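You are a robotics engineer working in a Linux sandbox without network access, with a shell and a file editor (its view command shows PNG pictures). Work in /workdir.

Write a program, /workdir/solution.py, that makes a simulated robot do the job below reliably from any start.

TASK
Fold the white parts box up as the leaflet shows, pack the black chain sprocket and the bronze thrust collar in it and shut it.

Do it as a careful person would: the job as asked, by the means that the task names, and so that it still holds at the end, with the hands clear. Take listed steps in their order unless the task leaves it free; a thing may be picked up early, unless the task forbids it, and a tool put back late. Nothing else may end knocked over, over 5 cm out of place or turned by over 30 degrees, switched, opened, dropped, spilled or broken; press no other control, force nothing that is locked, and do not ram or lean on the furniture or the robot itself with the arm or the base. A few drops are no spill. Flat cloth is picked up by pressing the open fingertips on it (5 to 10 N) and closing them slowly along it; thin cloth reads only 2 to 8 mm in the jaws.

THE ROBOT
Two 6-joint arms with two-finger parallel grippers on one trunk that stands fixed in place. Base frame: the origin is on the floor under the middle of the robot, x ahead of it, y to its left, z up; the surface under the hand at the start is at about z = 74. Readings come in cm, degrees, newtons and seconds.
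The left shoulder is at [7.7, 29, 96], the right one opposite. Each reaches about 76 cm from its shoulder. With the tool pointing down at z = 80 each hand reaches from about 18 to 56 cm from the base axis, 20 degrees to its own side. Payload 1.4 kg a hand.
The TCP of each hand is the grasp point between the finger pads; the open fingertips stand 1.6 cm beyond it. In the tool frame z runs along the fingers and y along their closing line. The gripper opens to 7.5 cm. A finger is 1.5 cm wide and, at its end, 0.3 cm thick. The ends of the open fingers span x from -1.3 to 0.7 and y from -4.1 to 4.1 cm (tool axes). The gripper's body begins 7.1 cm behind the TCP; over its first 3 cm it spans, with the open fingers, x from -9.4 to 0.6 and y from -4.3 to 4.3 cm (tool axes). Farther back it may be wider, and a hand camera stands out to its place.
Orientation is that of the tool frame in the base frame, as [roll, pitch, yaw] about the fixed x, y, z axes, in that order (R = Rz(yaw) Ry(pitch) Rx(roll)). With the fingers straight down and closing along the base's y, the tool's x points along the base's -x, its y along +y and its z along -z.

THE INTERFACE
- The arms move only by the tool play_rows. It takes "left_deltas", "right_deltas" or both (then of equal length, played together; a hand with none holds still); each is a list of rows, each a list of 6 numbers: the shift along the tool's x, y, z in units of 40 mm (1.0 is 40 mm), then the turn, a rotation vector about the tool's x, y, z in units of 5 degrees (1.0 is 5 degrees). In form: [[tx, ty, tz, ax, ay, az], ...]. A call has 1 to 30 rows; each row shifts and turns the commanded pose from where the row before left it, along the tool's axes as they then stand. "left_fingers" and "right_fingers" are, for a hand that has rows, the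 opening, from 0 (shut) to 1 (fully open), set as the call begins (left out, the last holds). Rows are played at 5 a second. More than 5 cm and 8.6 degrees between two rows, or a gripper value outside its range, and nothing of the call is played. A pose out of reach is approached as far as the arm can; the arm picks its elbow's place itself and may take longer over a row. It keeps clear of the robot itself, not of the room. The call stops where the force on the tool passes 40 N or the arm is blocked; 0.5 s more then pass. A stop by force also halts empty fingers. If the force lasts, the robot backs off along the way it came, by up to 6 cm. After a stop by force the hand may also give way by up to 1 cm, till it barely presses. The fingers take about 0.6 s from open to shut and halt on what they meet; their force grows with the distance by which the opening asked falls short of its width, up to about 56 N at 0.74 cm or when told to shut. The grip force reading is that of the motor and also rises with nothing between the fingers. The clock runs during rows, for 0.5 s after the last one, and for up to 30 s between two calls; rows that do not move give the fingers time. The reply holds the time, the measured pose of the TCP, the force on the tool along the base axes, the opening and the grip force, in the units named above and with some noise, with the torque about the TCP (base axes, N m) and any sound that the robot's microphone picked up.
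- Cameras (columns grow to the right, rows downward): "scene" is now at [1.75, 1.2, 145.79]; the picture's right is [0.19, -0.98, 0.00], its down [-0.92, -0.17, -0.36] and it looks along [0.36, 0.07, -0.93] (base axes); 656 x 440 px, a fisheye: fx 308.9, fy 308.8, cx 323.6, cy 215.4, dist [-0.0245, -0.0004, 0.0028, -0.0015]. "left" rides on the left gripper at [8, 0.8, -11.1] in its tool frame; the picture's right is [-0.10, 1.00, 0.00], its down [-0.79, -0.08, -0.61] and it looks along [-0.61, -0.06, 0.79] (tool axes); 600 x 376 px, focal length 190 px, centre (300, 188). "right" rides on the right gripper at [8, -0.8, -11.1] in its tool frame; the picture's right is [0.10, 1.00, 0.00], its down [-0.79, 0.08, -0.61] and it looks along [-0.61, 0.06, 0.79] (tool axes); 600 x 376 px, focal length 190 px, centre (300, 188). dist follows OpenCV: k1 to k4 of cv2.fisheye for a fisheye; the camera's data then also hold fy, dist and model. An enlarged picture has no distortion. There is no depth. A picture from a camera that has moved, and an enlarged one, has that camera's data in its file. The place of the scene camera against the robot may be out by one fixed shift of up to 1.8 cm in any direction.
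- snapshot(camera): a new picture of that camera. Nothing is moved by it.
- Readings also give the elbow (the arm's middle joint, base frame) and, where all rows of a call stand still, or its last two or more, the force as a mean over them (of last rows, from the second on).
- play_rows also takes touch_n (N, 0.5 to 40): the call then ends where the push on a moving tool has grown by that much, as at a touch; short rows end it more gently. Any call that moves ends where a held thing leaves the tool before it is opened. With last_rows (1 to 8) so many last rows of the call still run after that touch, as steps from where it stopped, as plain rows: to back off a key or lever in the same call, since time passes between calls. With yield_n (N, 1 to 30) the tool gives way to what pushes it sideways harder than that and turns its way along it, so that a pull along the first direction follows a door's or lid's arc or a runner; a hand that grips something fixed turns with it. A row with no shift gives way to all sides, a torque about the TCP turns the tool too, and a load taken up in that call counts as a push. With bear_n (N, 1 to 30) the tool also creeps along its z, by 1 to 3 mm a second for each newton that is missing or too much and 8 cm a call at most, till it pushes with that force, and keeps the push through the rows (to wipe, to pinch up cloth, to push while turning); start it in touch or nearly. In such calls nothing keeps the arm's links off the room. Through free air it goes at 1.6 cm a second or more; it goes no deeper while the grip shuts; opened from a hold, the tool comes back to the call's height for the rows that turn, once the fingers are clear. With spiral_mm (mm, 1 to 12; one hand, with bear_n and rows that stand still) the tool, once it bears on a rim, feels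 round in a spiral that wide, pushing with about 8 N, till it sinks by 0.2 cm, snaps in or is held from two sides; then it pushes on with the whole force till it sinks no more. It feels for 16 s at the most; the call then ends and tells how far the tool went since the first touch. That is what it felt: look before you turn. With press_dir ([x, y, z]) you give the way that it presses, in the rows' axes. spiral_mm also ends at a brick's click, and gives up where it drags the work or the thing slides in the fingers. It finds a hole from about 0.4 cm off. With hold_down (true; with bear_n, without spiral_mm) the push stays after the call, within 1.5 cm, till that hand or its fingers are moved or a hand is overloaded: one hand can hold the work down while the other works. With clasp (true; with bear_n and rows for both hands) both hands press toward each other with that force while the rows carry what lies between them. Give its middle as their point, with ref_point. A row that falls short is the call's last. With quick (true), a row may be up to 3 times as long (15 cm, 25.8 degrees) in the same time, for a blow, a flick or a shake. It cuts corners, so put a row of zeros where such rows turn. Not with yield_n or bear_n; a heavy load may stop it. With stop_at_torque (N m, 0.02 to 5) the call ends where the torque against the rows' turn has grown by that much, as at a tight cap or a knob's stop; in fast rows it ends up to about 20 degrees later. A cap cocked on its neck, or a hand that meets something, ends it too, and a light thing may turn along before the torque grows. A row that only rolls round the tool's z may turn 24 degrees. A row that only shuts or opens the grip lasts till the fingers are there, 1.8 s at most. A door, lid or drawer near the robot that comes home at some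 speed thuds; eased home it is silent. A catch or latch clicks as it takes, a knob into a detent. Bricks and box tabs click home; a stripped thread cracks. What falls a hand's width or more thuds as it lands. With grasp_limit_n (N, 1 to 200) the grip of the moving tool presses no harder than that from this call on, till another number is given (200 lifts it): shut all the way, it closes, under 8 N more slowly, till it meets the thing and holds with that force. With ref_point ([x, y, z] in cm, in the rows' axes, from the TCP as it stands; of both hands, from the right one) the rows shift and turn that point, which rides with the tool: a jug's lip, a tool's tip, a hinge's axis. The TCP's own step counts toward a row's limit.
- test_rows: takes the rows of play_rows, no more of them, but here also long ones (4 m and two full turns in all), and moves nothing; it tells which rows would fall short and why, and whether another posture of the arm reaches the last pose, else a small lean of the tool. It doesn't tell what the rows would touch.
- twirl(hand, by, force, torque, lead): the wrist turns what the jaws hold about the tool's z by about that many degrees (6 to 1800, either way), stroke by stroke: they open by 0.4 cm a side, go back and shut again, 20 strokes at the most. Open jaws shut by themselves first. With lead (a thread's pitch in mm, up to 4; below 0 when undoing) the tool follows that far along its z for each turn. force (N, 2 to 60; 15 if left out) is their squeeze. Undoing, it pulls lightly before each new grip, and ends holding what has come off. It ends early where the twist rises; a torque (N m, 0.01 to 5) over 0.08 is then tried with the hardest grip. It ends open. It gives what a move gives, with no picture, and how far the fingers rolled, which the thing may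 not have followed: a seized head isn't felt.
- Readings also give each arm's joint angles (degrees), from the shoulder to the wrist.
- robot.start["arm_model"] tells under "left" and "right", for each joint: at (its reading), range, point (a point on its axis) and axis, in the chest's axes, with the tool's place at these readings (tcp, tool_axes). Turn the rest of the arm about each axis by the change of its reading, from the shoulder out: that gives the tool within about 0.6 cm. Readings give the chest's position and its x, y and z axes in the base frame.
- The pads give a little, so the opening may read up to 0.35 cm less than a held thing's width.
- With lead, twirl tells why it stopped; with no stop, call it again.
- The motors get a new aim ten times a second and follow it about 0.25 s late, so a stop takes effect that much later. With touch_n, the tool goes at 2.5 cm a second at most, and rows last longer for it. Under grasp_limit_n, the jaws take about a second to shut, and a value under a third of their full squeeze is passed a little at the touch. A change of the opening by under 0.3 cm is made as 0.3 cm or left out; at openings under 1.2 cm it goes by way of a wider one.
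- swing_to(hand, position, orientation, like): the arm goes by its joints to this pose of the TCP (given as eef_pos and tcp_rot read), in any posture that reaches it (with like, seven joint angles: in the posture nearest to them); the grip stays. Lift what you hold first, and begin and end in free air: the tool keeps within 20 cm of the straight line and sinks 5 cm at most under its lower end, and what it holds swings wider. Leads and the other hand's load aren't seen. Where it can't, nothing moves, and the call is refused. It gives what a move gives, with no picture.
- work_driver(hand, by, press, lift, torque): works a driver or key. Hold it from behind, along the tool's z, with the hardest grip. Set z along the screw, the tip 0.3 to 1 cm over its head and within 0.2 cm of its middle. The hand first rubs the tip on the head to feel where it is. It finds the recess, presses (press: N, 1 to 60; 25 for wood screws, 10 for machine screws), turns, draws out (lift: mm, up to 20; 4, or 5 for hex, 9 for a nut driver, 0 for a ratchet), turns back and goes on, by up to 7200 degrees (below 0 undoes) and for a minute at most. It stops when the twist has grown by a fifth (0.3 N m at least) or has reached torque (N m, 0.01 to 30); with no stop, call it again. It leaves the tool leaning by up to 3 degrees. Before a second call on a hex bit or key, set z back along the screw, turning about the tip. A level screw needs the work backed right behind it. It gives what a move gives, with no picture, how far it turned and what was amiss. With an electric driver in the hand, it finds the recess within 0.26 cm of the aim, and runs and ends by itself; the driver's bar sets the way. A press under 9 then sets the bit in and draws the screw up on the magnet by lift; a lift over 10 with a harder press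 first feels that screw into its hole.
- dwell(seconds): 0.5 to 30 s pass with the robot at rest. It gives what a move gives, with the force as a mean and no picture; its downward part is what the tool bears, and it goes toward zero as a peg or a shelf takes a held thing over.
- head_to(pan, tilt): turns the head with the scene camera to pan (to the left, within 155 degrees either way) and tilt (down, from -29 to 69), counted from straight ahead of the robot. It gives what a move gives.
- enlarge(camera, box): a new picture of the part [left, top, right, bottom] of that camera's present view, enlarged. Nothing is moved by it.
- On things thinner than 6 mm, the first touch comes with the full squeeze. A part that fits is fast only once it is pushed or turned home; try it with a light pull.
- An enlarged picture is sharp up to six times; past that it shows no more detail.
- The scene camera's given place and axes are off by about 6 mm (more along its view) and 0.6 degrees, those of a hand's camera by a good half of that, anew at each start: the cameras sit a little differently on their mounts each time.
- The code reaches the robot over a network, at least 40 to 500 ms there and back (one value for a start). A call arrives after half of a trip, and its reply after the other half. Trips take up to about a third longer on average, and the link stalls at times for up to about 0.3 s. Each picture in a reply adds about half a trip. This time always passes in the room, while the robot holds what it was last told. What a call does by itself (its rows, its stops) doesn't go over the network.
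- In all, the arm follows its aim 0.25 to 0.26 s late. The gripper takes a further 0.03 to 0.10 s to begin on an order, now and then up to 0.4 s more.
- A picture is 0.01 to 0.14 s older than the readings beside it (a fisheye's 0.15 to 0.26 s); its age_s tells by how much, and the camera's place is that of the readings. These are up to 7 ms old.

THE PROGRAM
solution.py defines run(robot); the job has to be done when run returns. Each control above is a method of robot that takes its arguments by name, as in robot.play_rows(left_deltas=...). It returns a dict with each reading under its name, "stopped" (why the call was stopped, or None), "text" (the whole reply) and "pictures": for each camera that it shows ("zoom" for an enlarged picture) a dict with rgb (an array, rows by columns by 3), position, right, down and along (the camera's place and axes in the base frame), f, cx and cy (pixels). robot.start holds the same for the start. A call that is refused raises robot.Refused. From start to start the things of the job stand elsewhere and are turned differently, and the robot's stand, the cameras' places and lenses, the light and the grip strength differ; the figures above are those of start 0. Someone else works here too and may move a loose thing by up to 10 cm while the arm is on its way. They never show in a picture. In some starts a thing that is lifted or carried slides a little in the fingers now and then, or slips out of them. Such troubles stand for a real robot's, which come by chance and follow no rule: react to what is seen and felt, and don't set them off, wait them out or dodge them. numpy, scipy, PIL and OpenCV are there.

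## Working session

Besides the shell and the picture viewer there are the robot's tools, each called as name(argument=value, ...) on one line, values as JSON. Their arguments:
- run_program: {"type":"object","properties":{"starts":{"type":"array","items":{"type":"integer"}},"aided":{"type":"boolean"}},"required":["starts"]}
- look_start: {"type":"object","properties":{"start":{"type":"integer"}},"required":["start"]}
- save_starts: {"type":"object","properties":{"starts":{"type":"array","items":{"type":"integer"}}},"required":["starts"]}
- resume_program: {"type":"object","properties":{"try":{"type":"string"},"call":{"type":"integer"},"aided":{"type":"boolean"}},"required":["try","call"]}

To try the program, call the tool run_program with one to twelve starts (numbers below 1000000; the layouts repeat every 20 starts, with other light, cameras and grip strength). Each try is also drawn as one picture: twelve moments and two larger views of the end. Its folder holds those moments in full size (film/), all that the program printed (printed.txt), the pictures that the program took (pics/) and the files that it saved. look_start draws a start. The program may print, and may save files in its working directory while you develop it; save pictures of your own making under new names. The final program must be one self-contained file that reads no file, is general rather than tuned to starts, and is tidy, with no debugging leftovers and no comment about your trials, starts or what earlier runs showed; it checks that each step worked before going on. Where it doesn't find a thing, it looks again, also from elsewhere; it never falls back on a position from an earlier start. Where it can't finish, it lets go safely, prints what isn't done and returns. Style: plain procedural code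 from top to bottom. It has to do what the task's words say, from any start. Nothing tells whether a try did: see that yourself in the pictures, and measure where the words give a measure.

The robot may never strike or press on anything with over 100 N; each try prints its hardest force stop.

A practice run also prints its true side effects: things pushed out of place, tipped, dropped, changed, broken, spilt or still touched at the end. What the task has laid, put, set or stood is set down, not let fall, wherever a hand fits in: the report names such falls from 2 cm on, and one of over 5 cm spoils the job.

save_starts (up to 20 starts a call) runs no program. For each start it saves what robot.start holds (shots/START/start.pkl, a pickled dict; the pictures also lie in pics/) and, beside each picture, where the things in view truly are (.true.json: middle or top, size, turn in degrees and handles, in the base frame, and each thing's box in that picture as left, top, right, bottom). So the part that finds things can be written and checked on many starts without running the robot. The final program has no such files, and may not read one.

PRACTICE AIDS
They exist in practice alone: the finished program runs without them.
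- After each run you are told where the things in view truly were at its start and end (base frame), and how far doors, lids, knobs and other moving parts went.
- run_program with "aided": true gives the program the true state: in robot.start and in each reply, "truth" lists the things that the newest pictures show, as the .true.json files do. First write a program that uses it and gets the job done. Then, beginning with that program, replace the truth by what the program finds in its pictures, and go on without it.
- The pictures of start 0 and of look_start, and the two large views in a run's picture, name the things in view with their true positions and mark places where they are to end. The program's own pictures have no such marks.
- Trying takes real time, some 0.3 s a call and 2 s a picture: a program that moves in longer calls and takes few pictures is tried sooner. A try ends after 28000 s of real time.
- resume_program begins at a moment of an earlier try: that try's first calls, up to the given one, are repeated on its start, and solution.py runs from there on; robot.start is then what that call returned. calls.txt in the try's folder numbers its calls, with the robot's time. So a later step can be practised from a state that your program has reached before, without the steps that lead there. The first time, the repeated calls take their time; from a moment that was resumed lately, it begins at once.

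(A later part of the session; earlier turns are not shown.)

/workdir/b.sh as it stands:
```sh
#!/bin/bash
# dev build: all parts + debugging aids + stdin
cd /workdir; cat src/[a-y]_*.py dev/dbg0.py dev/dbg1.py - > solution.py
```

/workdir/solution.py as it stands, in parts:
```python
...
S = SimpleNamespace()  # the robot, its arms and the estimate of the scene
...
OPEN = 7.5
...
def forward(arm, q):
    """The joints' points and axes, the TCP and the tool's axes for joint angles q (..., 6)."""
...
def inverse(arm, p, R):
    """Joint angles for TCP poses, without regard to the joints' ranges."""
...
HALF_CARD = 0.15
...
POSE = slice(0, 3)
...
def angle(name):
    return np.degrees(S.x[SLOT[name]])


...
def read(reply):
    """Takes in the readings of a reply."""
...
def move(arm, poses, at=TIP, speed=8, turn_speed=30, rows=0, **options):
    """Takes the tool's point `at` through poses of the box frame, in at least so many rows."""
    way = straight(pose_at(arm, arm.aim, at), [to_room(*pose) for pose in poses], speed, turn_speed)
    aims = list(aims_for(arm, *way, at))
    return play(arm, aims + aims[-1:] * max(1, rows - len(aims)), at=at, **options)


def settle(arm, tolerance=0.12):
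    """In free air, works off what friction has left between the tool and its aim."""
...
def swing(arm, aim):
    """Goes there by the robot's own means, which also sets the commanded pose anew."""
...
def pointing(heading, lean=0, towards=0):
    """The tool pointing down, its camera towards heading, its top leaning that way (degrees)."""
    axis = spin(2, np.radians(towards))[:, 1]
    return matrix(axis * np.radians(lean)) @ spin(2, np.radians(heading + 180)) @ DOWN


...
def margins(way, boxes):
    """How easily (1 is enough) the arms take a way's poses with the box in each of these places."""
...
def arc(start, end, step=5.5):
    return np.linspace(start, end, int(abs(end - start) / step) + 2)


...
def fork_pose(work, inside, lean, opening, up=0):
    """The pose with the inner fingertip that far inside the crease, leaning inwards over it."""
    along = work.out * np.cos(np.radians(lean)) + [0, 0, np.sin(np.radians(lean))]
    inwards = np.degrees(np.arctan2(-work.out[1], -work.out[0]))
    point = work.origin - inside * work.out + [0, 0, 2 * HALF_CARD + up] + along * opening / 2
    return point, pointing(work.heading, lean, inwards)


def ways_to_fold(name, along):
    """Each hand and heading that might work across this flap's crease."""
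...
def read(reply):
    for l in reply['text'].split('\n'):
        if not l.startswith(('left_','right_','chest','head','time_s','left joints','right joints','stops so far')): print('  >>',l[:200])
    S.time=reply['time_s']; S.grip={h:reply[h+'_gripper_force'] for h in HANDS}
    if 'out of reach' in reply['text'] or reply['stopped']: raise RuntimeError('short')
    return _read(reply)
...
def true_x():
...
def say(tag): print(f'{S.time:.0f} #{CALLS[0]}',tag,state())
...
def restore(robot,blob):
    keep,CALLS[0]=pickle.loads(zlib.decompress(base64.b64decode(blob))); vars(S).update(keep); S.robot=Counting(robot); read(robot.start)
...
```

```bash
cd /workdir; cat src/g_fold.py dev/dbg0.py dev/dbg1.py; cat tmp/ops3.py
```

```text
# ---------------------------------------------------------------- folding flaps that lie on the table

def arc(start, end, step=5.5):
    return np.linspace(start, end, int(abs(end - start) / step) + 2)


def springs_back_to(degrees):
    """About where a crease comes to rest after being bent that far."""
    return max(0.61 * degrees - 11, min(degrees, 7))


def fork_pose(work, inside, lean, opening, up=0):
    """The pose with the inner fingertip that far inside the crease, leaning inwards over it."""
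    along = work.out * np.cos(np.radians(lean)) + [0, 0, np.sin(np.radians(lean))]
    inwards = np.degrees(np.arctan2(-work.out[1], -work.out[0]))
    point = work.origin - inside * work.out + [0, 0, 2 * HALF_CARD + up] + along * opening / 2
    return point, pointing(work.heading, lean, inwards)


def ways_to_fold(name, along):
    """Each hand and heading that might work across this flap's crease."""
    _, at, out, outline = PANELS[name]
    ways, out = [], np.array([*out, 0.0])
    for arm in S.arms.values():
        for heading in (90, 270) if out[0] else (0, 180):
            work = SimpleNamespace(arm=arm, name=name, heading=heading, out=out,
                                   origin=np.array([*at, 0]) + abs(out[[1, 0, 2]]) * along,
                                   length=((np.array(outline) - at) @ out[:2]).max(),
                                   inner=np.array([0, -np.sign(pointing(heading)[:, 1] @ out) / 2, 0]))
            poses = [(1.3, -7, 7.5, 0), (1.3, -5, 7.5, 10), (1.3, MOST_LEAN, 6.5, 0), (4.2, 35, 2, 0)]
            work.poses = [(arm, [fork_pose(work, *pose) for pose in poses])]
            ways.append(work)
    return ways


MOST_LEAN = 42


def plan_sweep(work, inside, lean, top):
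    """Flap angle, lean and opening while the outer finger takes the flap towards the angle top.

    The flap's edge doesn't slide on the pad until it stands steeply against it, so a low flap
    gets only as far as the hand can lean."""
    angles = arc(min(angle(work.name), top - 5), top, 2)
    turn = np.exp(1j * np.radians(angles))
    edge = inside + (work.length - 1j * HALF_CARD) * turn - 1j * HALF_CARD
    height = (edge[0] * np.exp(-1j * np.radians(lean))).imag
    leans = np.maximum.accumulate(np.degrees(np.angle(edge) - np.arcsin(np.clip(height / abs(edge), -1, 1))))
    stuck = (leans > MOST_LEAN) & (angles < MOST_LEAN + 58)
    leans = np.clip(np.maximum(leans, np.minimum(angles - 80, 35)), lean, np.interp(angles, [110, 135], [MOST_LEAN, 35]))
    across = np.exp(-1j * np.radians(leans))
    by_tip = (inside * turn.imag + HALF_CARD * (1 + turn.real)) / np.maximum((turn * across).imag, 0.1)
    openings = np.where(angles < 90 + leans, (edge * across).real, by_tip)
    stuck |= (edge * across).real < 0.2
    return np.c_[angles, leans, openings][:stuck.argmax() if stuck.any() else None]


def follow(work, inside, steps, squeeze, **options):
    """Takes the fork through steps of plan_sweep, closing or opening it little by little."""
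    bands = np.cumsum(abs(np.diff(steps[:, 2], prepend=steps[0, 2])))
    for part in np.array_split(steps, int(bands[-1] / 1.1) + 1):
        part = part[::-1][::3][::-1]
        opening, at = part[-1, 2], TIP + work.inner * part[:, 2].mean()
        poses = [fork_pose(work, inside, lean, gap - part[:, 2].mean()) for _, lean, gap in part]
        move(work.arm, poses, at, turn_speed=35, rows=3, opening=opening - squeeze(part[-1]), **options)


def sweep(work, top):
    """Pins the blank with one fingertip and takes a flap up and over with the other."""
    arm, start, inner = work.arm, angle(work.name), TIP + work.inner * OPEN
    lean = np.interp(start, [0, 15], [-5, 0])
    inside = min(4.2, OPEN - 0.55 - work.length * np.cos(np.radians(start)))
    move(arm, [fork_pose(work, inside, lean, 0, up) for up in (6, 1)], inner, opening=OPEN)
    settle(arm)
    move(arm, [fork_pose(work, inside, lean, 0)], inner, speed=3, force=[0, 0, -8], rows=3)
    move(arm, [fork_pose(work, inside, lean, 0)], inner, force=[0, 0, -22], rows=2)
    if start < 20:
        move(arm, [fork_pose(work, inside, lean, -0.5)], inner, rows=4, opening=work.length - 1, grasp_limit_n=10)
        inside = arm.opening - work.length * np.cos(np.radians(start))
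        move(arm, [fork_pose(work, inside, 4, 0)], TIP + work.inner * arm.opening, turn_speed=10)
    steps = plan_sweep(work, inside, max(lean, -2.5), top)
    steps = steps[steps[:, 1] >= 4 * (start < 20)]
    follow(work, inside, steps, lambda step: 0.45 if step[0] < step[1] + 65 else 0.1, grasp_limit_n=10 if start < 35 else 18)
    reached, rest = steps[-1, 0], springs_back_to(steps[-1, 0])
    follow(work, inside, steps[steps[:, 0] > rest - 5][::-1], lambda step: -0.1, force=[0, 0, -12])
    move(arm, [fork_pose(work, inside, 5, 0)], inner, opening=OPEN, force=[0, 0, -2], rows=3, speed=12)
    move(arm, [fork_pose(work, inside, 0, 0, 6)], inner, force=[0, 0, 0])
    S.x[SLOT[work.name]] = np.radians(max(rest, start))
    loosen(POSE, [0.75, 0.75, 0.03])
    return reached


def fold_flap(name, goal, along=0):
    """Raises a flap off the table and overbends it until it stays at about the goal."""
    ways, top, reached = ways_to_fold(name, along), (goal + 11) / 0.61, 0
    for _ in range(12):
        work = station(ways)
        travel(work.arm, *fork_pose(work, 2, -3, OPEN, 10), OPEN)
        look(work.arm, {name: (0, min(angle(name) + 25, 110))} if reached else None)
        if angle(name) > goal - 4:
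            return
        if reached > top - 1:
            top = min(top + (goal - angle(name)) / 0.61, 172)
        reached = sweep(work, top)
    raise Failed(f"the {name} won't stay up")
import pickle, time, json
np.set_printoptions(precision=2, suppress=True, linewidth=200)
def overlay(view,x,good=None,k=2):
    e=edges_in_view(view,x); im=cv2.resize(view.rgb[:,:,::-1],None,fx=k,fy=k,interpolation=cv2.INTER_CUBIC)
    for i in np.where(e.seen)[0]:
        cv2.circle(im,tuple(((e.pixels[i]+0.5)*k*4-2).round().astype(int).tolist()),5,(0,200,0) if good is None or good[i] else (0,0,255),-1,shift=2)
    return im
import sys, base64, zlib
LOG=[]; CALLS=[0]
class Counting:
    def __init__(s,r): s.r=r; s.Refused=r.Refused; s.start=r.start
    def __getattr__(s,n):
        def f(**k):
            CALLS[0]+=1; r=getattr(s.r,n)(**k)
            if r.get('truth') and n in('snapshot',): S.seen={t['name']:t for t in r['truth']}
            if 'truth' in r: S.truth={t['name']:t for t in r['truth']}
            return r
        return f
_read=read
def read(reply):
    for l in reply['text'].split('\n'):
        if not l.startswith(('left_','right_','chest','head','time_s','left joints','right joints','stops so far')): print('  >>',l[:200])
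    S.time=reply['time_s']; S.grip={h:reply[h+'_gripper_force'] for h in HANDS}
    if 'out of reach' in reply['text'] or reply['stopped']: raise RuntimeError('short')
    return _read(reply)
TN={'front':'front wall','top':'wall top','inner':'inner wall','back':'back wall','lid':'lid','flap':'lid flap'}
for s,a in ((-1,'left'),(1,'right')):
    TN['side',s]=a+' side'; TN['wing',s]=a+' lid wing'; TN['ear',s,-1]=a+' front ear'; TN['ear',s,1]=a+' back ear'
def short(n): return n if isinstance(n,str) else n[0][0]+''.join('-+'[k>0] for k in n[1:])
def true_x():
    x=S.x.copy(); T=getattr(S,'truth',{}); b=T.get('white parts box')
    for n,t in TN.items():
        if 'white parts box '+t in T: x[SLOT[n]]=np.radians(T['white parts box '+t]['now'])
    if b: x[:3]=b['centre'][0],b['centre'][1],np.radians(b['yaw'])
    else:
        _,_,ax,pv=panel_frames(np.r_[0,0,0,x[3:]])
        for n in ('back','front','lid','inner','flap'):
            t=T.get('white parts box '+TN[n])
            if t:
                k=NAMES.index(n); x[2]=np.arctan2(t['axis'][1],t['axis'][0])-np.arctan2(ax[k][1],ax[k][0]); x[:2]=t['pivot'][:2]-(spin(2,x[2])@pv[k])[:2]; break
    x[2]=S.x[2]+(x[2]-S.x[2]+np.pi)%(2*np.pi)-np.pi
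    return x
def state():
    T=getattr(S,'truth',{}); b=T.get('white parts box')
    return ' '.join(f"{short(n)}={T['white parts box '+t]['now']:.0f}" for n,t in TN.items() if 'white parts box '+t in T and abs(T['white parts box '+t]['now'])>1.5)+(f" B{b['centre']},{b['yaw']:.0f},{b['tilt']}" if b else '')
TRACE=open('trace.txt','w')
def trace(*a): print(*a,file=TRACE,flush=True)
def say(tag): print(f'{S.time:.0f} #{CALLS[0]}',tag,state())
def savelog(): pickle.dump((S.arms,LOG,S.table_edge),open('log.pkl','wb'))
_play=play
def play(arm,aims,**k):
    r=_play(arm,aims,**k); f=sys._getframe(1)
    while f.f_code.co_name in('move','glide','<listcomp>'): f=f.f_back
    at=k.get('at',TIP); aim=(pose_at(arm,arm.aim,at)[0]-[S.x[0],S.x[1],TABLE])@spin(2,S.x[2])
    trace(f'#{CALLS[0]} {f.f_code.co_name}:{f.f_lineno-f.f_code.co_firstlineno}',arm.hand[0],aim.round(1),'d',(where(arm,at)-aim).round(1),'F',(arm.felt@spin(2,S.x[2])).round(),f'op {arm.opening:.2f} g {S.grip[arm.hand]:.0f}','' if r else 'STOP',state())
    return r
_see=see
def see(view,creases):
    x0,c0=S.x.copy(),S.cov.copy(); t=time.time(); ok=_see(view,creases); xt=true_x(); d=S.x-xt; LOG.append((view,x0.copy(),c0.copy(),creases,xt))
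    wrong={short(n):round(float(np.degrees(d[SLOT[n]])),1) for n in NAMES[1:] if abs(d[SLOT[n]])>0.035}
    msg=f"  look {len(LOG)-1} #{CALLS[0]} {view.name[0]} ok={ok} {S.good.sum() if ok else 0}/{S.share if ok else 0:.2f} dpose {d[:2].round(1)} {np.degrees(d[2]):.1f} {wrong} {time.time()-t:.1f}s "+state(); trace(msg)
    if AIDED and (not ok or norm(d[:2])>1.5 or abs(d[2])>0.06 or abs(d[CREASES]).max()>0.08):
        print('VISION',msg); S.x,S.cov=x0,c0; S.x[:17]=xt[:17]; S.x[PLAY]=0; forget(POSE,[.3,.3,.02]); forget(CREASES,.02); forget(PLAY,0.003)
        S.x,S.cov,_,S.good=fit(view,S.x,S.x,S.cov,(8,5,3,2)); S.share=0; return True
    return ok
AIDED=True
def wrap(name):
    f=globals()[name]
    def g(*a,**k):
        r=f(*a,**k); say(name+' '+' '.join(short(x.name) + ' '+x.arm.hand[0] if hasattr(x,'name') and hasattr(x,'arm') else str(np.round(x,1)) for x in a if hasattr(x,'name') or isinstance(x,(int,float,np.ndarray)))); return r
    globals()[name]=g
for n in 'drag sweep swing_ear'.split():
    if n in globals(): wrap(n)
def zoom(cen=(0,0,3),size=110):
    if not hasattr(S,'scene'): S.scene=make_view('scene',S.robot.snapshot(camera='scene')['pictures']['scene'])
    q=project(S.scene,S.scene.p,S.scene.R,to_room(cen,np.eye(3))[0])
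    S.robot.enlarge(camera='scene',box=[int(q[0]-size/2),int(q[1]-size/2),int(q[0]+size/2),int(q[1]+size/2)])
def checkpoint(tag):
    keep={k:v for k,v in vars(S).items() if k not in('robot','scene','seen')}
    pickle.dump((keep,CALLS[0]),open(f'ck_{tag}.pkl','wb')); say('CHECKPOINT '+tag); savelog()
def restore(robot,blob):
    keep,CALLS[0]=pickle.loads(zlib.decompress(base64.b64decode(blob))); vars(S).update(keep); S.robot=Counting(robot); read(robot.start)
def begin(robot,hands=HANDS,foot=(58,25),edge=25):
    S.robot=Counting(robot); S.arms={h:make_arm(robot.start,h) for h in HANDS}; read(robot.start); start_estimate(0,0,0); S.safe_height=8
    for arm in S.arms.values(): swing(arm,inverse(arm,np.array([27,-38*arm.sign,99.]),DOWN))
    read(S.robot.head_to(pan=10,tilt=62)); r=S.robot.snapshot(camera='scene'); S.scene=make_view('scene',r['pictures']['scene'])
    S.x=true_x(); S.cov[POSE,POSE]=np.diag([.03,.03,.004])**2; S.table_edge=edge
    S.leaflet=SimpleNamespace(foot=np.array([*foot,TABLE]),axes=spin(1,np.radians(15))@spin(2,-np.pi/2),half_width=22)
    S.parts=[SimpleNamespace(name=n,place=np.array(S.truth[n]['centre'][:2]),packed=False) for n in ('black chain sprocket','bronze thrust collar') if n in S.truth]
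    for h in hands:
        arm=S.arms[h]; s=-arm.sign; y=0 if h=='left' else -8
        for k,(p,R) in enumerate([([-4,y+4*s,12],pointing(180)),([-2,y+8*s,9],pointing(180-s*70,15,0)),([-3,y-2*s,9],pointing(180+s*(40 if h=='left' else -20),20,90*s)),([-4,y+6*s,6],pointing(180-s*90,20,180))]):
            glide(arm,aims_for(arm,*to_room(p,R)),opening=OPEN)
            v=make_view(h,S.robot.snapshot(camera=h)['pictures'][h]); S.x[PLAY]=0; forget(PLAY,0.003); fit_fingertips(v); S.x,S.cov,seen,good=fit(v,S.x,S.x,S.cov,(24,16,10,6,3,2))
        print("mount",good.sum(),seen.sum(),S.x[MOUNT[h]][6:9],np.degrees(S.x[MOUNT[h]][9:]),np.degrees(S.x[MOUNT[h]][:6]))
        park(arm)
def brief(tag,w,at):
    arm=w.arm; p=where(arm,at)-w.origin
    print(f"  {tag}: out {p@w.out:.2f} z {p[2]+.15:.2f} oz {where(arm,outer_tip(w,arm.opening))[2]:.2f} F {(arm.felt@spin(2,S.x[2]))@w.out:.0f},{arm.felt[2]:.0f} op {arm.opening:.2f} g {S.grip[arm.hand]:.0f} |",short(w.name),'%.1f'%S.truth.get('white parts box '+TN[w.name],{'now':-99})['now'])
def lift(w,tops=(4,25,45),limit=10,F=24,l0=-5,clear=0.5,slow=5):
    arm=w.arm; inner=lambda op:outer_tip(w,-op); op=OPEN; gap=op-clear; d=gap-w.length
    print('LIFT',w.name,'limit',limit,'F',F,'l0',l0,'slow',slow)
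    glide(arm,aim_box(arm,*in_plane(w,-d,4,l0),inner(op)),opening=op); alook(arm,quiet=True)
    move(arm,[in_plane(w,-d,1.2,l0)],inner(op)); settle(arm)
    P=lambda a:in_plane(w,-d,0.15,a)
    move(arm,[P(l0)],inner(op),speed=3,force=[0,0,-F/3],rows=3)
    move(arm,[P(l0)],inner(op),speed=3,force=[0,0,-F],rows=3); brief('pressed',w,inner(op))
    move(arm,[P(l0)],inner(gap),rows=4,opening=0,grasp_limit_n=limit); brief('squeeze',w,inner(arm.opening))
    gap=arm.opening; d=gap-w.length
    for k,top in enumerate(tops):
        move(arm,[P(top)],inner(gap-.1),turn_speed=25 if k else slow); brief('lift%d'%top,w,inner(arm.opening))
    move(arm,[P(top)],inner(OPEN),opening=OPEN,force=[0,0,-5],rows=3,grasp_limit_n=200)
    move(arm,[in_plane(w,-d,4,top/2)],inner(OPEN),force=[0,0,0]); brief('free',w,inner(OPEN))
def pinch(w,lean,op=4,grip=20):
    arm=w.arm; alook(arm,quiet=True); a=np.radians(angle(w.name)); l=np.radians(lean); ex,ez=w.length*np.cos(a),w.length*np.sin(a)-0.15
    depth=min(3.2,(ez-0.15)/np.cos(l)); tx,tz=ex+depth*np.sin(l),ez-depth*np.cos(l); o=outer_tip(w,op)
    move(arm,[in_plane(w,tx+1.2,ez+2.5,lean)],o,opening=op); alook(arm,quiet=True)
    move(arm,[in_plane(w,tx+1.2,tz,lean)],o,speed=4); settle(arm); move(arm,[in_plane(w,tx-0.1,tz,lean)],o,speed=3); brief('under %.1f'%depth,w,o)
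    w.r=w.length-depth; shut=depth*np.tan(np.pi/2+l-a)+0.4
    if shut<op-.5: move(arm,[in_plane(w,tx-0.1,tz,lean)],outer_tip(w,shut),opening=shut,rows=3,speed=10)
    move(arm,[in_plane(w,tx-0.1,tz,lean)],outer_tip(w,shut),opening=0,rows=3,grasp_limit_n=grip); brief('closed',w,outer_tip(w,arm.opening))
    move(arm,[on_flap(w,w.r,x,lean) if 0 else in_plane(w,w.length*np.cos(x)+depth*np.sin(l),w.length*np.sin(x)-depth*np.cos(l),lean) for x in np.linspace(a,np.pi/2+l,6)[1:]],speed=4); brief('aligned',w,TIP)
def bend(w,a0,a1,hold=0):
    arm=w.arm
    move(arm,[on_flap(w,w.r-0.1,a,a-90) for a in np.linspace(a0,a1,int(abs(a1-a0)/5.5)+2)[1:]],opening=0,grasp_limit_n=45); brief('bent %d'%a1,w,TIP)
    if hold: read(S.robot.dwell(seconds=hold)); brief('held',w,TIP)
def unbend(w,a1,a2):
    arm=w.arm
    move(arm,[on_flap(w,w.r-0.1,a,a-90) for a in np.linspace(a1,a2,int(abs(a1-a2)/5.5)+2)[1:]])
    move(arm,[on_flap(w,w.r,a2,a2-90)],opening=4,rows=3,grasp_limit_n=200)
    move(arm,[on_flap(w,w.length+2,a2,a2-90)]); brief('free',w,TIP)
```

```bash
cd /workdir; cat runs/032_start0/trace.txt | tail -70; ls runs/032_start0; tail -20 solution.py
```

```text
#7 begin:10 l [-2.  8.  9.] d [-0.1  0.  -0. ] F [-6.  1.  0.] op 7.49 g 0   B[39.0, 14.9, 74.1],6,0
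#9 begin:10 l [-3. -2.  9.] d [-0.  -0.  -0.1] F [ 4. -2. -2.] op 7.49 g 0   B[39.0, 14.9, 74.1],6,0
#11 begin:10 l [-4.  6.  6.] d [ 0.1 -0.   0.1] F [ 4. -2. -1.] op 7.49 g 0   B[39.0, 14.9, 74.1],6,0
#13 rise:5 l [-4.  6.  8.] d [ 0.4 -0.2  0.2] F [ 1.  1. -3.] op 7.49 g 0   B[39.0, 14.9, 74.1],6,0
#14 park:4 l [-9.6 24.4 23.5] d [-0.2  0.1 -0. ] F [-1. -0. -3.] op 7.49 g 0   B[39.0, 14.9, 74.1],6,0
#15 begin:10 r [ -4. -12.  12.] d [-0.3  0.5  0.2] F [-5. -4. -1.] op 7.49 g 0   B[39.0, 14.9, 74.1],6,0
#17 begin:10 r [ -2.2 -16.1   8.9] d [ 5.   3.5 -1.1] F [0. 0. 1.] op 7.49 g 0   B[39.0, 14.9, 74.1],6,0
#19 begin:10 r [-3. -6.  9.] d [-0.8 -0.6 -1.3] F [ 3.  1. -2.] op 7.49 g 0   B[39.0, 14.9, 74.1],6,0
#21 begin:10 r [ -4. -14.   6.] d [-0.1 -0.1 -0.5] F [ 4.  4. -2.] op 7.49 g 0   B[39.0, 14.9, 74.1],6,0
#23 rise:5 r [ -4.  -13.9   8. ] d [ 0.1  0.1 -0.4] F [ 1. -1. -2.] op 7.49 g 0   B[39.0, 14.9, 74.1],6,0
#24 park:4 r [-17.9 -51.1  23.2] d [-0.2 -0.2  0. ] F [ 3. -1.  1.] op 7.49 g 0   B[39.0, 14.9, 74.1],6,0
#25 travel:7 l [ 9.4 -0.  10.1] d [ 0.2 -0.4  0.1] F [-7.  4. -0.] op 7.49 g 0   B[39.0, 14.9, 74.1],6,0
  look 0 #26 l ok=True 42/0.60 dpose [0. 0.] 0.1 {} 0.1s  B[39.0, 14.9, 74.1],6,0
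#27 sweep:5 l [ 6.2 -0.   1.3] d [ 0.3 -0.   0.3] F [ 0. -1.  2.] op 7.49 g 0   B[39.0, 14.9, 74.1],6,0
#28 settle:10 l [10. -0.  1.] d [0.  0.  0.1] F [-7.  4.  1.] op 7.49 g 0   B[39.0, 14.9, 74.1],6,0
#29 sweep:7 l [ 6.2 -0.   0.3] d [-0.1  0.   0.6] F [-2.  2. 14.] op 7.49 g 0   B[39.0, 14.9, 74.1],6,0
#30 sweep:8 l [ 6.2 -0.   0.3] d [-0.1 -0.1  0.3] F [-6.  1. 27.] op 7.42 g 0   B[39.0, 14.9, 74.1],6,0
#31 sweep:10 l [ 6.  -0.   0.3] d [ 0.4 -0.1  0.2] F [ 0.  1. 22.] op 6.59 g 8   B[39.2, 14.9, 74.1],6,0
#32 sweep:12 l [ 6.6 -0.   0.3] d [0.2 0.1 0.3] F [ 3. -1. 20.] op 6.34 g 12  s+=8 B[39.1, 14.9, 74.1],6,0
#33 follow:7 l [6.5 0.  0.2] d [-0.2  0.7  0.1] F [ 3. -1. 17.] op 5.72 g 0  s+=9 B[38.9, 14.9, 74.1],6,0
#34 follow:7 l [ 6.7 -0.   0.3] d [0.4 0.1 0.4] F [-5.  2. 14.] op 6.59 g 0  s+=9 B[38.9, 14.9, 74.1],6,0
#35 sweep:18 l [ 6.6 -0.   0.3] d [0.4 0.  0.4] F [-5.  2.  4.] op 7.49 g 0  s+=9 B[38.9, 14.9, 74.1],6,0
#36 sweep:19 l [ 6.6 -0.   6.3] d [-0.1  0.1 -0.5] F [-6.  3. -2.] op 7.49 g 0  s+=9 B[38.9, 14.9, 74.2],6,0
#37 travel:7 l [ 9.4 -0.  10.1] d [-0.1  0.2 -0.4] F [-1.  0. -3.] op 7.49 g 0  s+=9 B[38.9, 14.9, 74.2],6,0
  look 1 #38 l ok=True 67/1.00 dpose [0.1 0. ] -0.3 {'s+': -5.8} 0.4s s+=9 B[38.9, 14.9, 74.2],6,0
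#39 sweep:5 l [ 6.2 -0.   1.3] d [ 0.2 -0.1  0.3] F [ 1. -1.  2.] op 7.49 g 0  s+=9 B[38.9, 14.9, 74.2],6,0
#40 settle:10 l [ 9.9 -0.   1.2] d [-0.3  0.3 -0.1] F [-2.  2.  1.] op 7.49 g 0  s+=9 B[38.9, 14.9, 74.2],6,0
#41 settle:10 l [ 9.9 -0.   1.2] d [ 0.   0.  -0.1] F [-2.  2. -2.] op 7.49 g 0  s+=9 B[38.9, 14.9, 74.2],6,0
#42 settle:10 l [ 9.9 -0.   1.2] d [ 0.1 -0.  -0.2] F [ 6. -3. -1.] op 7.49 g 0  s+=9 B[38.9, 14.9, 74.2],6,0
#43 settle:10 l [ 9.9 -0.   1.2] d [-0.2  0.1 -0.1] F [-1.  1. -2.] op 7.49 g 0  s+=9 B[38.9, 14.9, 74.2],6,0
#44 sweep:7 l [ 6.2 -0.   0.3] d [ 0.3 -0.1  0.3] F [ 2. -1. 13.] op 7.49 g 0  s+=9 B[38.9, 14.9, 74.1],6,0
#45 sweep:8 l [ 6.2 -0.   0.3] d [ 0.2 -0.1  0.1] F [ 1. -1. 25.] op 7.49 g 0  s+=9 B[38.9, 14.9, 74.1],6,0
#46 sweep:10 l [ 5.9 -0.   0.3] d [ 0.2 -0.2  0.2] F [ 2. -2. 22.] op 6.77 g 9  s+=9 B[38.9, 14.9, 74.1],6,0
#47 sweep:12 l [ 6.3 -0.   0.3] d [ 0.  -0.1  0.3] F [ 3. -2. 21.] op 6.73 g 7  s+=16 B[38.9, 14.9, 74.1],6,0
#48 follow:7 l [6.2 0.  0.2] d [-0.1  0.5 -0.1] F [ 2. -0. 19.] op 5.40 g 5  s+=55 B[38.5, 14.8, 74.1],6,0
#49 follow:7 l [ 6.5 -0.   0.3] d [ 0.6 -0.2  0.3] F [-4.  2. 13.] op 6.80 g 0  s+=25 B[38.5, 14.8, 74.1],6,0
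#50 sweep:18 l [ 6.3 -0.   0.3] d [ 0.6 -0.2  0.4] F [-6.  2.  4.] op 7.49 g 0  s+=25 B[38.4, 14.8, 74.1],5,0
#51 sweep:19 l [ 6.3 -0.   6.3] d [-0.1  0.1 -0.6] F [-3.  1. -2.] op 7.49 g 0  s+=25 B[38.4, 14.8, 74.2],5,0
#52 travel:7 l [ 9.4 -0.  10.1] d [ 0.   0.2 -0.2] F [-1. -1. -2.] op 7.49 g 0  s+=25 B[38.4, 14.8, 74.2],5,0
  look 2 #53 l ok=True 53/1.00 dpose [-0.  0.] 0.3 {'s+': -3.5} 0.4s s+=25 B[38.4, 14.8, 74.2],5,0
#54 sweep:5 l [ 5.9 -0.   1.3] d [ 0.2 -0.1  0.2] F [ 1. -0.  3.] op 7.49 g 0  s+=25 B[38.4, 14.8, 74.2],5,0
#55 settle:10 l [ 9.6 -0.   1.3] d [-0.1  0.   0.1] F [-0.  1.  1.] op 7.49 g 0  s+=25 B[38.4, 14.8, 74.2],5,0
#56 settle:10 l [ 9.6 -0.   1.3] d [-0. -0. -0.] F [-1. -2.  1.] op 7.49 g 0  s+=25 B[38.4, 14.8, 74.2],5,0
#57 sweep:7 l [ 5.9 -0.   0.3] d [ 0.1 -0.1  0.3] F [ 2. -2. 14.] op 7.49 g 0  s+=25 B[38.4, 14.8, 74.1],5,0
#58 sweep:8 l [ 5.9 -0.   0.3] d [ 0.1 -0.   0.2] F [-1. -1. 26.] op 7.49 g 0  s+=25 B[38.4, 14.8, 74.1],5,0
#59 follow:7 l [ 5.8 -0.   0.3] d [-0.2  0.2  0.2] F [ 1. -1. 20.] op 6.26 g 4  s+=53 B[38.4, 14.8, 74.1],5,0
#60 follow:7 l [5.7 0.  0.2] d [-0.3  0.6 -0.2] F [-0.  0. 25.] op 5.29 g 0  s+=78 B[38.2, 14.8, 74.1],5,0
#61 follow:7 l [ 6.1 -0.   0.3] d [ 0.5 -0.1  0.3] F [-4.  2. 13.] op 6.98 g 0  s+=36 B[38.2, 14.8, 74.1],5,0
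#62 sweep:18 l [ 5.9 -0.   0.3] d [ 0.5 -0.1  0.3] F [-5.  2.  4.] op 7.49 g 0  s+=36 B[38.2, 14.8, 74.1],5,0
#63 sweep:19 l [ 5.9 -0.   6.3] d [-0.2  0.2 -0.6] F [-1. -0. -2.] op 7.49 g 0  s+=36 B[38.2, 14.8, 74.2],5,0
#64 travel:7 l [ 9.4 -0.  10.1] d [-0.2  0.1 -0.4] F [-6.  1. -1.] op 7.49 g 0  s+=36 B[38.2, 14.8, 74.2],5,0
  look 3 #65 l ok=True 45/1.00 dpose [-0.1 -0.1] -0.1 {'s+': -3.2} 0.3s s+=36 B[38.2, 14.8, 74.2],5,0
#66 sweep:5 l [ 5.3 -0.   1.3] d [ 0.2 -0.   0.2] F [1. 0. 1.] op 7.49 g 0  s+=36 B[38.2, 14.8, 74.2],5,0
#67 settle:10 l [ 9.1 -0.   1.3] d [0.1 0.  0.1] F [0. 0. 2.] op 7.49 g 0  s+=36 B[38.2, 14.8, 74.2],5,0
#68 settle:10 l [ 9.1 -0.   1.3] d [-0.4  0.3 -0.2] F [-6.  4.  0.] op 7.49 g 0  s+=36 B[38.2, 14.8, 74.2],5,0
#69 settle:10 l [ 9.1 -0.   1.3] d [-0.1  0.  -0.3] F [-0.  1. -2.] op 7.49 g 0  s+=36 B[38.2, 14.8, 74.2],5,0
#70 settle:10 l [ 9.1 -0.   1.3] d [-0.1  0.1 -0.2] F [-2.  0. -2.] op 7.49 g 0  s+=36 B[38.2, 14.8, 74.2],5,0
#71 sweep:7 l [ 5.3 -0.   0.3] d [ 0.3 -0.2  0.3] F [ 2. -1. 13.] op 7.49 g 0  s+=36 B[38.2, 14.8, 74.1],5,0
#72 sweep:8 l [ 5.3 -0.   0.3] d [ 0.3 -0.2  0.2] F [ 1.  0. 26.] op 7.49 g 0  s+=36 B[38.2, 14.8, 74.1],5,0
#73 follow:7 l [ 5.1 -0.   0.2] d [ 0.3 -0.   0.2] F [ 2. -1. 20.] op 5.83 g 4  s+=63 B[38.1, 14.8, 74.1],5,0
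#74 follow:7 l [5.1 0.  0.1] d [ 0.7  0.4 -0. ] F [ 3. -1. 22.] op 4.43 g 7  s+=76 B[37.0, 14.8, 74.1],4,0
#75 follow:7 l [ 5.5 -0.   0.4] d [ 1.1 -0.1  0.4] F [-3.  2. 12.] op 6.08 g 0  s+=39 B[37.0, 14.7, 74.1],4,0
#76 follow:7 l [ 5.5 -0.   0.3] d [ 1.3 -0.4  0.3] F [-3.  1. 13.] op 6.88 g 0  s+=39 B[37.0, 14.7, 74.1],4,0
#77 sweep:18 l [ 5.3 -0.   0.3] d [ 1.  -0.4  0.4] F [-4.  2.  2.] op 7.45 g 0  s+=39 B[36.8, 14.8, 74.1],4,0
#78 sweep:19 l [ 5.3 -0.   6.3] d [-0.1  0.2 -0.3] F [-1.  0. -2.] op 7.45 g 0  s+=39 B[36.8, 14.8, 74.2],4,0
#79 travel:7 l [ 9.4 -0.  10.1] d [0.1 0.1 0.3] F [-8.  4. -0.] op 7.45 g 0  s+=39 B[36.8, 14.8, 74.2],4,0
  look 4 #80 l ok=False 0/0.00 dpose [ 1.3 -0.1] 0.9 {'s+': 8.9} 0.4s s+=39 B[36.8, 14.8, 74.2],4,0
#81 sweep:5 l [ 5.  -0.   1.3] d [ 0.2 -0.1  0.1] F [1. 1. 2.] op 7.45 g 0  s+=39 B[36.8, 14.8, 74.2],4,0
#82 settle:10 l [ 8.8 -0.   1.3] d [-0.1  0.3 -0.1] F [-6.  3.  2.] op 7.45 g 0  s+=39 B[36.8, 14.8, 74.2],4,0
#83 settle:10 l [ 8.8 -0.   1.3] d [ 0.   0.1 -0. ] F [-4.  4.  1.] op 7.45 g 0  s+=39 B[36.8, 14.8, 74.2],4,0
calls.txt
ck_cal.pkl
film
film.png
log.pkl
pics
printed.txt
solution.py
trace.txt
def begin(robot,hands=HANDS,foot=(58,25),edge=25):
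    S.robot=Counting(robot); S.arms={h:make_arm(robot.start,h) for h in HANDS}; read(robot.start); start_estimate(0,0,0); S.safe_height=8
    for arm in S.arms.values(): swing(arm,inverse(arm,np.array([27,-38*arm.sign,99.]),DOWN))
    read(S.robot.head_to(pan=10,tilt=62)); r=S.robot.snapshot(camera='scene'); S.scene=make_view('scene',r['pictures']['scene'])
    S.x=true_x(); S.cov[POSE,POSE]=np.diag([.03,.03,.004])**2; S.table_edge=edge
    S.leaflet=SimpleNamespace(foot=np.array([*foot,TABLE]),axes=spin(1,np.radians(15))@spin(2,-np.pi/2),half_width=22)
    S.parts=[SimpleNamespace(name=n,place=np.array(S.truth[n]['centre'][:2]),packed=False) for n in ('black chain sprocket','bronze thrust collar') if n in S.truth]
    for h in hands:
        arm=S.arms[h]; s=-arm.sign; y=0 if h=='left' else -8
        for k,(p,R) in enumerate([([-4,y+4*s,12],pointing(180)),([-2,y+8*s,9],pointing(180-s*70,15,0)),([-3,y-2*s,9],pointing(180+s*(40 if h=='left' else -20),20,90*s)),([-4,y+6*s,6],pointing(180-s*90,20,180))]):
            glide(arm,aims_for(arm,*to_room(p,R)),opening=OPEN)
            v=make_view(h,S.robot.snapshot(camera=h)['pictures'][h]); S.x[PLAY]=0; forget(PLAY,0.003); fit_fingertips(v); S.x,S.cov,seen,good=fit(v,S.x,S.x,S.cov,(24,16,10,6,3,2))
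        print("mount",good.sum(),seen.sum(),S.x[MOUNT[h]][6:9],np.degrees(S.x[MOUNT[h]][9:]),np.degrees(S.x[MOUNT[h]][:6]))
        park(arm)
def run(robot):
    begin(robot,foot=(65,25)); checkpoint('cal')
    try:
        fold_flap(('side',1),85); checkpoint('s1')
        fold_flap(('side',-1),85); checkpoint('s2')
    finally: savelog()
```

View /workdir/start0/pics/000_scene.png

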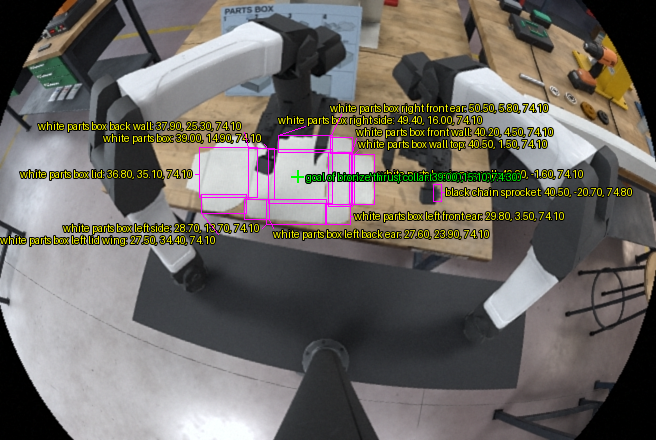

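```bash
cd /workdir; cat ck.py; sed -n 55,70p runs/032_start0/calls.txt | cut -c1-150
cat > tmp/ops4.py <<'EOF'
def on_flap(work, r, degrees, lean=None, aside=0):
    a = np.radians(degrees)
    inwards = np.degrees(np.arctan2(-work.out[1], -work.out[0]))
    point = work.origin + work.out * (r * np.cos(a) + aside) + [0, 0, HALF_CARD + r * np.sin(a)]
    return point, pointing(work.heading, degrees - 90 if lean is None else lean, inwards)
def pinch(work, lean=-20):
    arm, a = work.arm, angle(work.name)
    lean = max(lean, a - 90)
    edge, R = on_flap(work, work.length, a, lean)
    depth = min(3.0, (edge[2] - 0.5) / np.cos(np.radians(lean)))
    gap = depth * np.tan(np.radians(90 + lean - a)) + 0.4
    tips = edge + depth * R[:, 2] - R @ work.inner * -gap
    wide = min(gap + 2.4, OPEN)
    move(arm, [(tips - (depth + 2) * R[:, 2], R)], opening=wide)
    move(arm, [(tips, R)], speed=5); settle(arm)
    move(arm, [(tips, R)], opening=0, rows=4, grasp_limit_n=20)
    r = work.length - depth
    move(arm, [on_flap(work, r, x, max(lean, x - 90)) for x in arc(90 + lean, 90)], force=[0, 0, -3], opening=0, grasp_limit_n=45)
    return r
def bend(work, top, hold):
    arm = work.arm
    r = pinch(work)
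    move(arm, [on_flap(work, r, x) for x in arc(90, top)], force=[0, 0, -4])
    say('bent')
    t=time.time()
    for k in range(hold // 30): read(S.robot.dwell(seconds=30))
    if hold % 30: read(S.robot.dwell(seconds=hold % 30))
    say('held %d, real %.1f' % (hold, time.time()-t))
    move(arm, [on_flap(work, r, x) for x in arc(top, 75)], force=[0, 0, 0])
    move(arm, [on_flap(work, r, 75)], opening=4, rows=3, grasp_limit_n=200)
    move(arm, [on_flap(work, work.length + 2, 75)])
    move(arm, [fork_pose(work, 2, -3, OPEN, 10)], opening=OPEN)
    read(S.robot.snapshot(camera=arm.hand) ); say('free')
    S.x[:17] = true_x()[:17]
def resync(robot, blob, call):
    restore(robot, blob); CALLS[0] = call
    for arm in S.arms.values():
        del arm.sent
    read(robot.start)
    for arm in S.arms.values():
        p, R = forward(arm, arm.q)[2:]
        swing(arm, inverse(arm, p + [0, 0, 1], R))
    S.robot.snapshot(camera='scene'); read(S.robot.dwell(seconds=0.5)); S.x[:17] = true_x()[:17]
EOF
(cat tmp/ops4.py; python3 ck.py 032 cal; cat <<'EOF'
def run(robot):
    resync(robot,BLOB,64); say('start')
    work=max([w for w in ways_to_fold(('side',1),0) if w.arm.hand=='left'],key=lambda w:margins(w,S.x[None,POSE])[0])
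    for hold in (0,0,10,30,60,120): bend(work,115,hold)
EOF
) | ./b.sh; python3 -c "import ast;ast.parse(open('solution.py').read())"
```

```text
# usage: ck.py RUN tag  -> prints BLOB assignment for embedding
import sys,glob,zlib,base64,pickle
f=glob.glob(f'runs/{int(sys.argv[1]):03d}_*/**/ck_{sys.argv[2]}.pkl',recursive=True)[0]; b=open(f,'rb').read()
print('BLOB=%r'%base64.b64encode(zlib.compress(b))); print('call',pickle.loads(b)[1],f,file=sys.stderr)
55 94.3 s play_rows
56 95.4 s play_rows
57 96.6 s play_rows
58 97.7 s play_rows
59 99.5 s play_rows
60 101.3 s play_rows
61 103.8 s play_rows
62 105.0 s play_rows
63 106.7 s play_rows
64 107.9 s play_rows
65 108.0 s snapshot
66 110.6 s play_rows
67 111.7 s play_rows
68 112.7 s play_rows
69 113.8 s play_rows
70 114.8 s play_rowscall 24 runs/032_start0/ck_cal.pkl
```

resume_program(try="032_start0", call=64, aided=true)

```text
start 0: the program crashed; ended at 135 s after 18 calls; force stops 0; side effects: none; picture: runs/033_start0/film.png
truly, at the start (base frame, cm): white parts box middle [39.0, 14.9, 74.1], turned 6.0 degrees; black chain sprocket middle [40.5, -20.7, 74.8], turned -58.0 degrees; white parts box inside top [39.0, 15.1, 74.3], turned 6.0 degrees; bronze thrust collar middle [61.5, -8.5, 74.8], turned -108.0 degrees; white parts box left side middle [28.7, 13.7, 74.1], turned to -0.0 degrees (shut 90.0, open 0.0); white parts box inner wall middle [40.9, -1.6, 74.1], turned to -0.0 degrees (shut 90.0, open 0.0); white parts box left front ear middle [29.8, 3.5, 74.1], turned to -0.0 degrees (shut 90.0, open 0.0); white parts box wall top middle [40.5, 1.5, 74.1], turned to -0.0 degrees (shut 90.0, open 0.0); white parts box left back ear middle [27.6, 23.9, 74.1], turned to 0.0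 degrees (shut 90.0, open 0.0); white parts box front wall middle [40.2, 4.5, 74.1], turned to -0.0 degrees (shut 90.0, open 0.0); white parts box back wall middle [37.9, 25.3, 74.1], turned to -0.0 degrees (shut 90.0, open 0.0); white parts box right side middle [49.4, 16.0, 74.1], turned to -0.0 degrees (shut 90.0, open 0.0); white parts box right front ear middle [50.5, 5.8, 74.1], turned to -0.0 degrees (shut 90.0, open 0.0); white parts box left lid wing middle [27.5, 34.4, 74.1], turned to 0.0 degrees (shut 90.0, open 0.0); white parts box right back ear middle [48.2, 26.2, 74.1], turned to 0.0 degrees (shut 90.0, open 0.0); white parts box lid middle [36.8, 35.1, 74.1], turned to 0.0 degrees (shut 90.0, open 0.0)
truly, at the end (base frame, cm): white parts box middle [28.9, 17.9, 74.2], turned -4.0 degrees; black chain sprocket middle [40.5, -20.7, 74.8], turned -58.0 degrees; white parts box inside top [29.0, 18.1, 74.3], turned -4.0 degrees; bronze thrust collar middle [61.5, -8.5, 74.8], turned -108.0 degrees; white parts box right side middle [39.0, 17.2, 75.4], turned to 26.9 degrees (shut 90.0, open 0.0); white parts box right front ear middle [38.3, 7.0, 75.4], turned to 0.1 degrees (shut 90.0, open 0.0); white parts box right back ear middle [39.7, 27.4, 75.4], turned to 0.0 degrees (shut 90.0, open 0.0); white parts box front wall middle [28.2, 7.5, 74.2], turned to 0.0 degrees (shut 90.0, open 0.0); white parts box back wall middle [29.7, 28.3, 74.1], turned to -0.0 degrees (shut 90.0, open 0.0); white parts box wall top middle [28.0, 4.4, 74.2], turned to 0.0 degrees (shut 90.0, open 0.0); white parts box right lid wing middle [39.6, 37.8, 74.2], turned to 0.0 degrees (shut 90.0, open 0.0); white parts box inner wall middle [27.8, 1.4, 74.2], turned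 to 0.0 degrees (shut 90.0, open 0.0); white parts box lid middle [30.3, 38.2, 74.1], turned to 0.0 degrees (shut 90.0, open 0.0); white parts box left side middle [18.6, 18.6, 74.2], turned to 0.0 degrees (shut 90.0, open 0.0); box leaflet middle [75.4, 26.0, 87.3], turned -86.0 degrees; white parts box left front ear middle [17.9, 8.4, 74.2], turned to 0.0 degrees (shut 90.0, open 0.0)
truly, parts that move: white parts box left side turns from 90 (shut) to 0 (open) degrees: -0 at the start, -0 to -0 on the way, 0 at the end; white parts box inner wall turns from 90 (shut) to 0 (open) degrees: -0 at the start, -0 to -0 on the way, 0 at the end; white parts box left front ear turns from 90 (shut) to 0 (open) degrees: -0 at the start, -0 to -0 on the way, 0 at the end; white parts box wall top turns from 90 (shut) to 0 (open) degrees: -0 at the start, -0 to -0 on the way, 0 at the end; white parts box left back ear turns from 90 (shut) to 0 (open) degrees: 0 at the start, 0 to 0.1 on the way, 0.1 at the end; white parts box front wall turns from 90 (shut) to 0 (open) degrees: -0 at the start, -0 to 0.1 on the way, 0 at the end; white parts box back wall turns from 90 (shut) to 0 (open) degrees: -0 at the start, -0 to 0.1 on the way, -0 at the end; white parts box right side turns from 90 (shut) to 0 (open) degrees: -0 at the start, -0 to 77.5 on the way, 26.9 at the end
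111 #68 start s+=36 B[38.2, 14.8, 74.2],5,0
127 #77 bent s+=27 B[28.9, 17.9, 74.2],-4,0
127 #77 held 0, real 0.0 s+=27 B[28.9, 17.9, 74.2],-4,0
  >> taken
Traceback (most recent call last):
  File "solution.py", line 976, in run
    for hold in (0,0,10,30,60,120): bend(work,115,hold)
                                    ~~~~^^^^^^^^^^^^^^^
  File "solution.py", line 961, in bend
    read(S.robot.snapshot(camera=arm.hand) ); say('free')
    ~~~~^^^^^^^^^^^^^^^^^^^^^^^^^^^^^^^^^^^^
  File "solution.py", line 855, in read
    S.time=reply['time_s']; S.grip={h:reply[h+'_gripper_force'] for h in HANDS}
           ~~~~~^^^^^^^^^^
KeyError: 'time_s'
```

```bash
cd /workdir; cat runs/033_start0/trace.txt; ls runs | tail -3
```

```text
#69 pinch:8 l [9.1 1.2 5.3] d [ 6.4 -2.8 -2.3] F [ 1. -1.  0.] op 4.97 g 0  s+=36 B[38.2, 14.8, 74.2],5,0
#70 pinch:9 l [9.3 0.3 1. ] d [ 5.6 -2.1 -0.2] F [2. 0. 6.] op 4.97 g 0  s+=31 B[37.3, 14.9, 74.2],4,0
#71 settle:10 l [9.3 0.3 1. ] d [ 5.7 -2.  -0.2] F [3. 1. 6.] op 4.97 g 0  s+=31 B[37.3, 14.9, 74.2],4,0
#72 settle:10 l [9.3 0.3 1. ] d [ 5.7 -1.9 -0.2] F [3. 2. 5.] op 4.97 g 0  s+=31 B[37.3, 14.9, 74.2],4,0
#73 settle:10 l [9.3 0.3 1. ] d [ 5.7 -1.9 -0.3] F [4. 3. 6.] op 4.97 g 0  s+=31 B[37.3, 14.9, 74.2],4,0
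#74 settle:10 l [9.3 0.3 1. ] d [ 5.7 -1.9 -0.3] F [3. 3. 9.] op 4.97 g 0  s+=31 B[37.3, 14.9, 74.2],4,0
#75 pinch:10 l [9.3 0.3 1. ] d [ 6.1 -2.4 -0.6] F [0. 6. 5.] op 0.04 g 0  s+=31 B[37.3, 14.9, 74.2],4,0
#76 pinch:12 l [ 7.7 -0.   2.7] d [-0.7  0.1 -1.3] F [ 6. -3. -1.] op 0.04 g 0  s+=30 B[30.6, 17.5, 74.2],-2,0
#77 bend:3 l [ 6.6 -0.   2.4] d [-1.5  0.5 -1.5] F [ 4. -1. -1.] op 0.04 g 0  s+=27 B[28.9, 17.9, 74.2],-4,0
#78 bend:9 l [ 8.3 -0.   2.6] d [0.2 0.1 0.2] F [-9.  3.  1.] op 0.04 g 0  s+=27 B[28.9, 17.9, 74.2],-4,0
#79 bend:10 l [ 8.3 -0.   2.6] d [0.1 0.1 0.3] F [-8.  4.  2.] op 4.03 g 0  s+=27 B[28.9, 17.9, 74.2],-4,0
#80 bend:11 l [ 9.6 -0.   7.4] d [ 3.1 -1.6 -0.1] F [-4.  2. -0.] op 4.03 g 0  s+=27 B[28.9, 17.9, 74.2],-4,0
#81 bend:12 l [ 9.4 -0.  10.1] d [-0.4 -0.1  0.1] F [ 2. -1.  0.] op 7.49 g 0  s+=27 B[28.9, 17.9, 74.2],-4,0
031_start0
032_start0
033_start0
```

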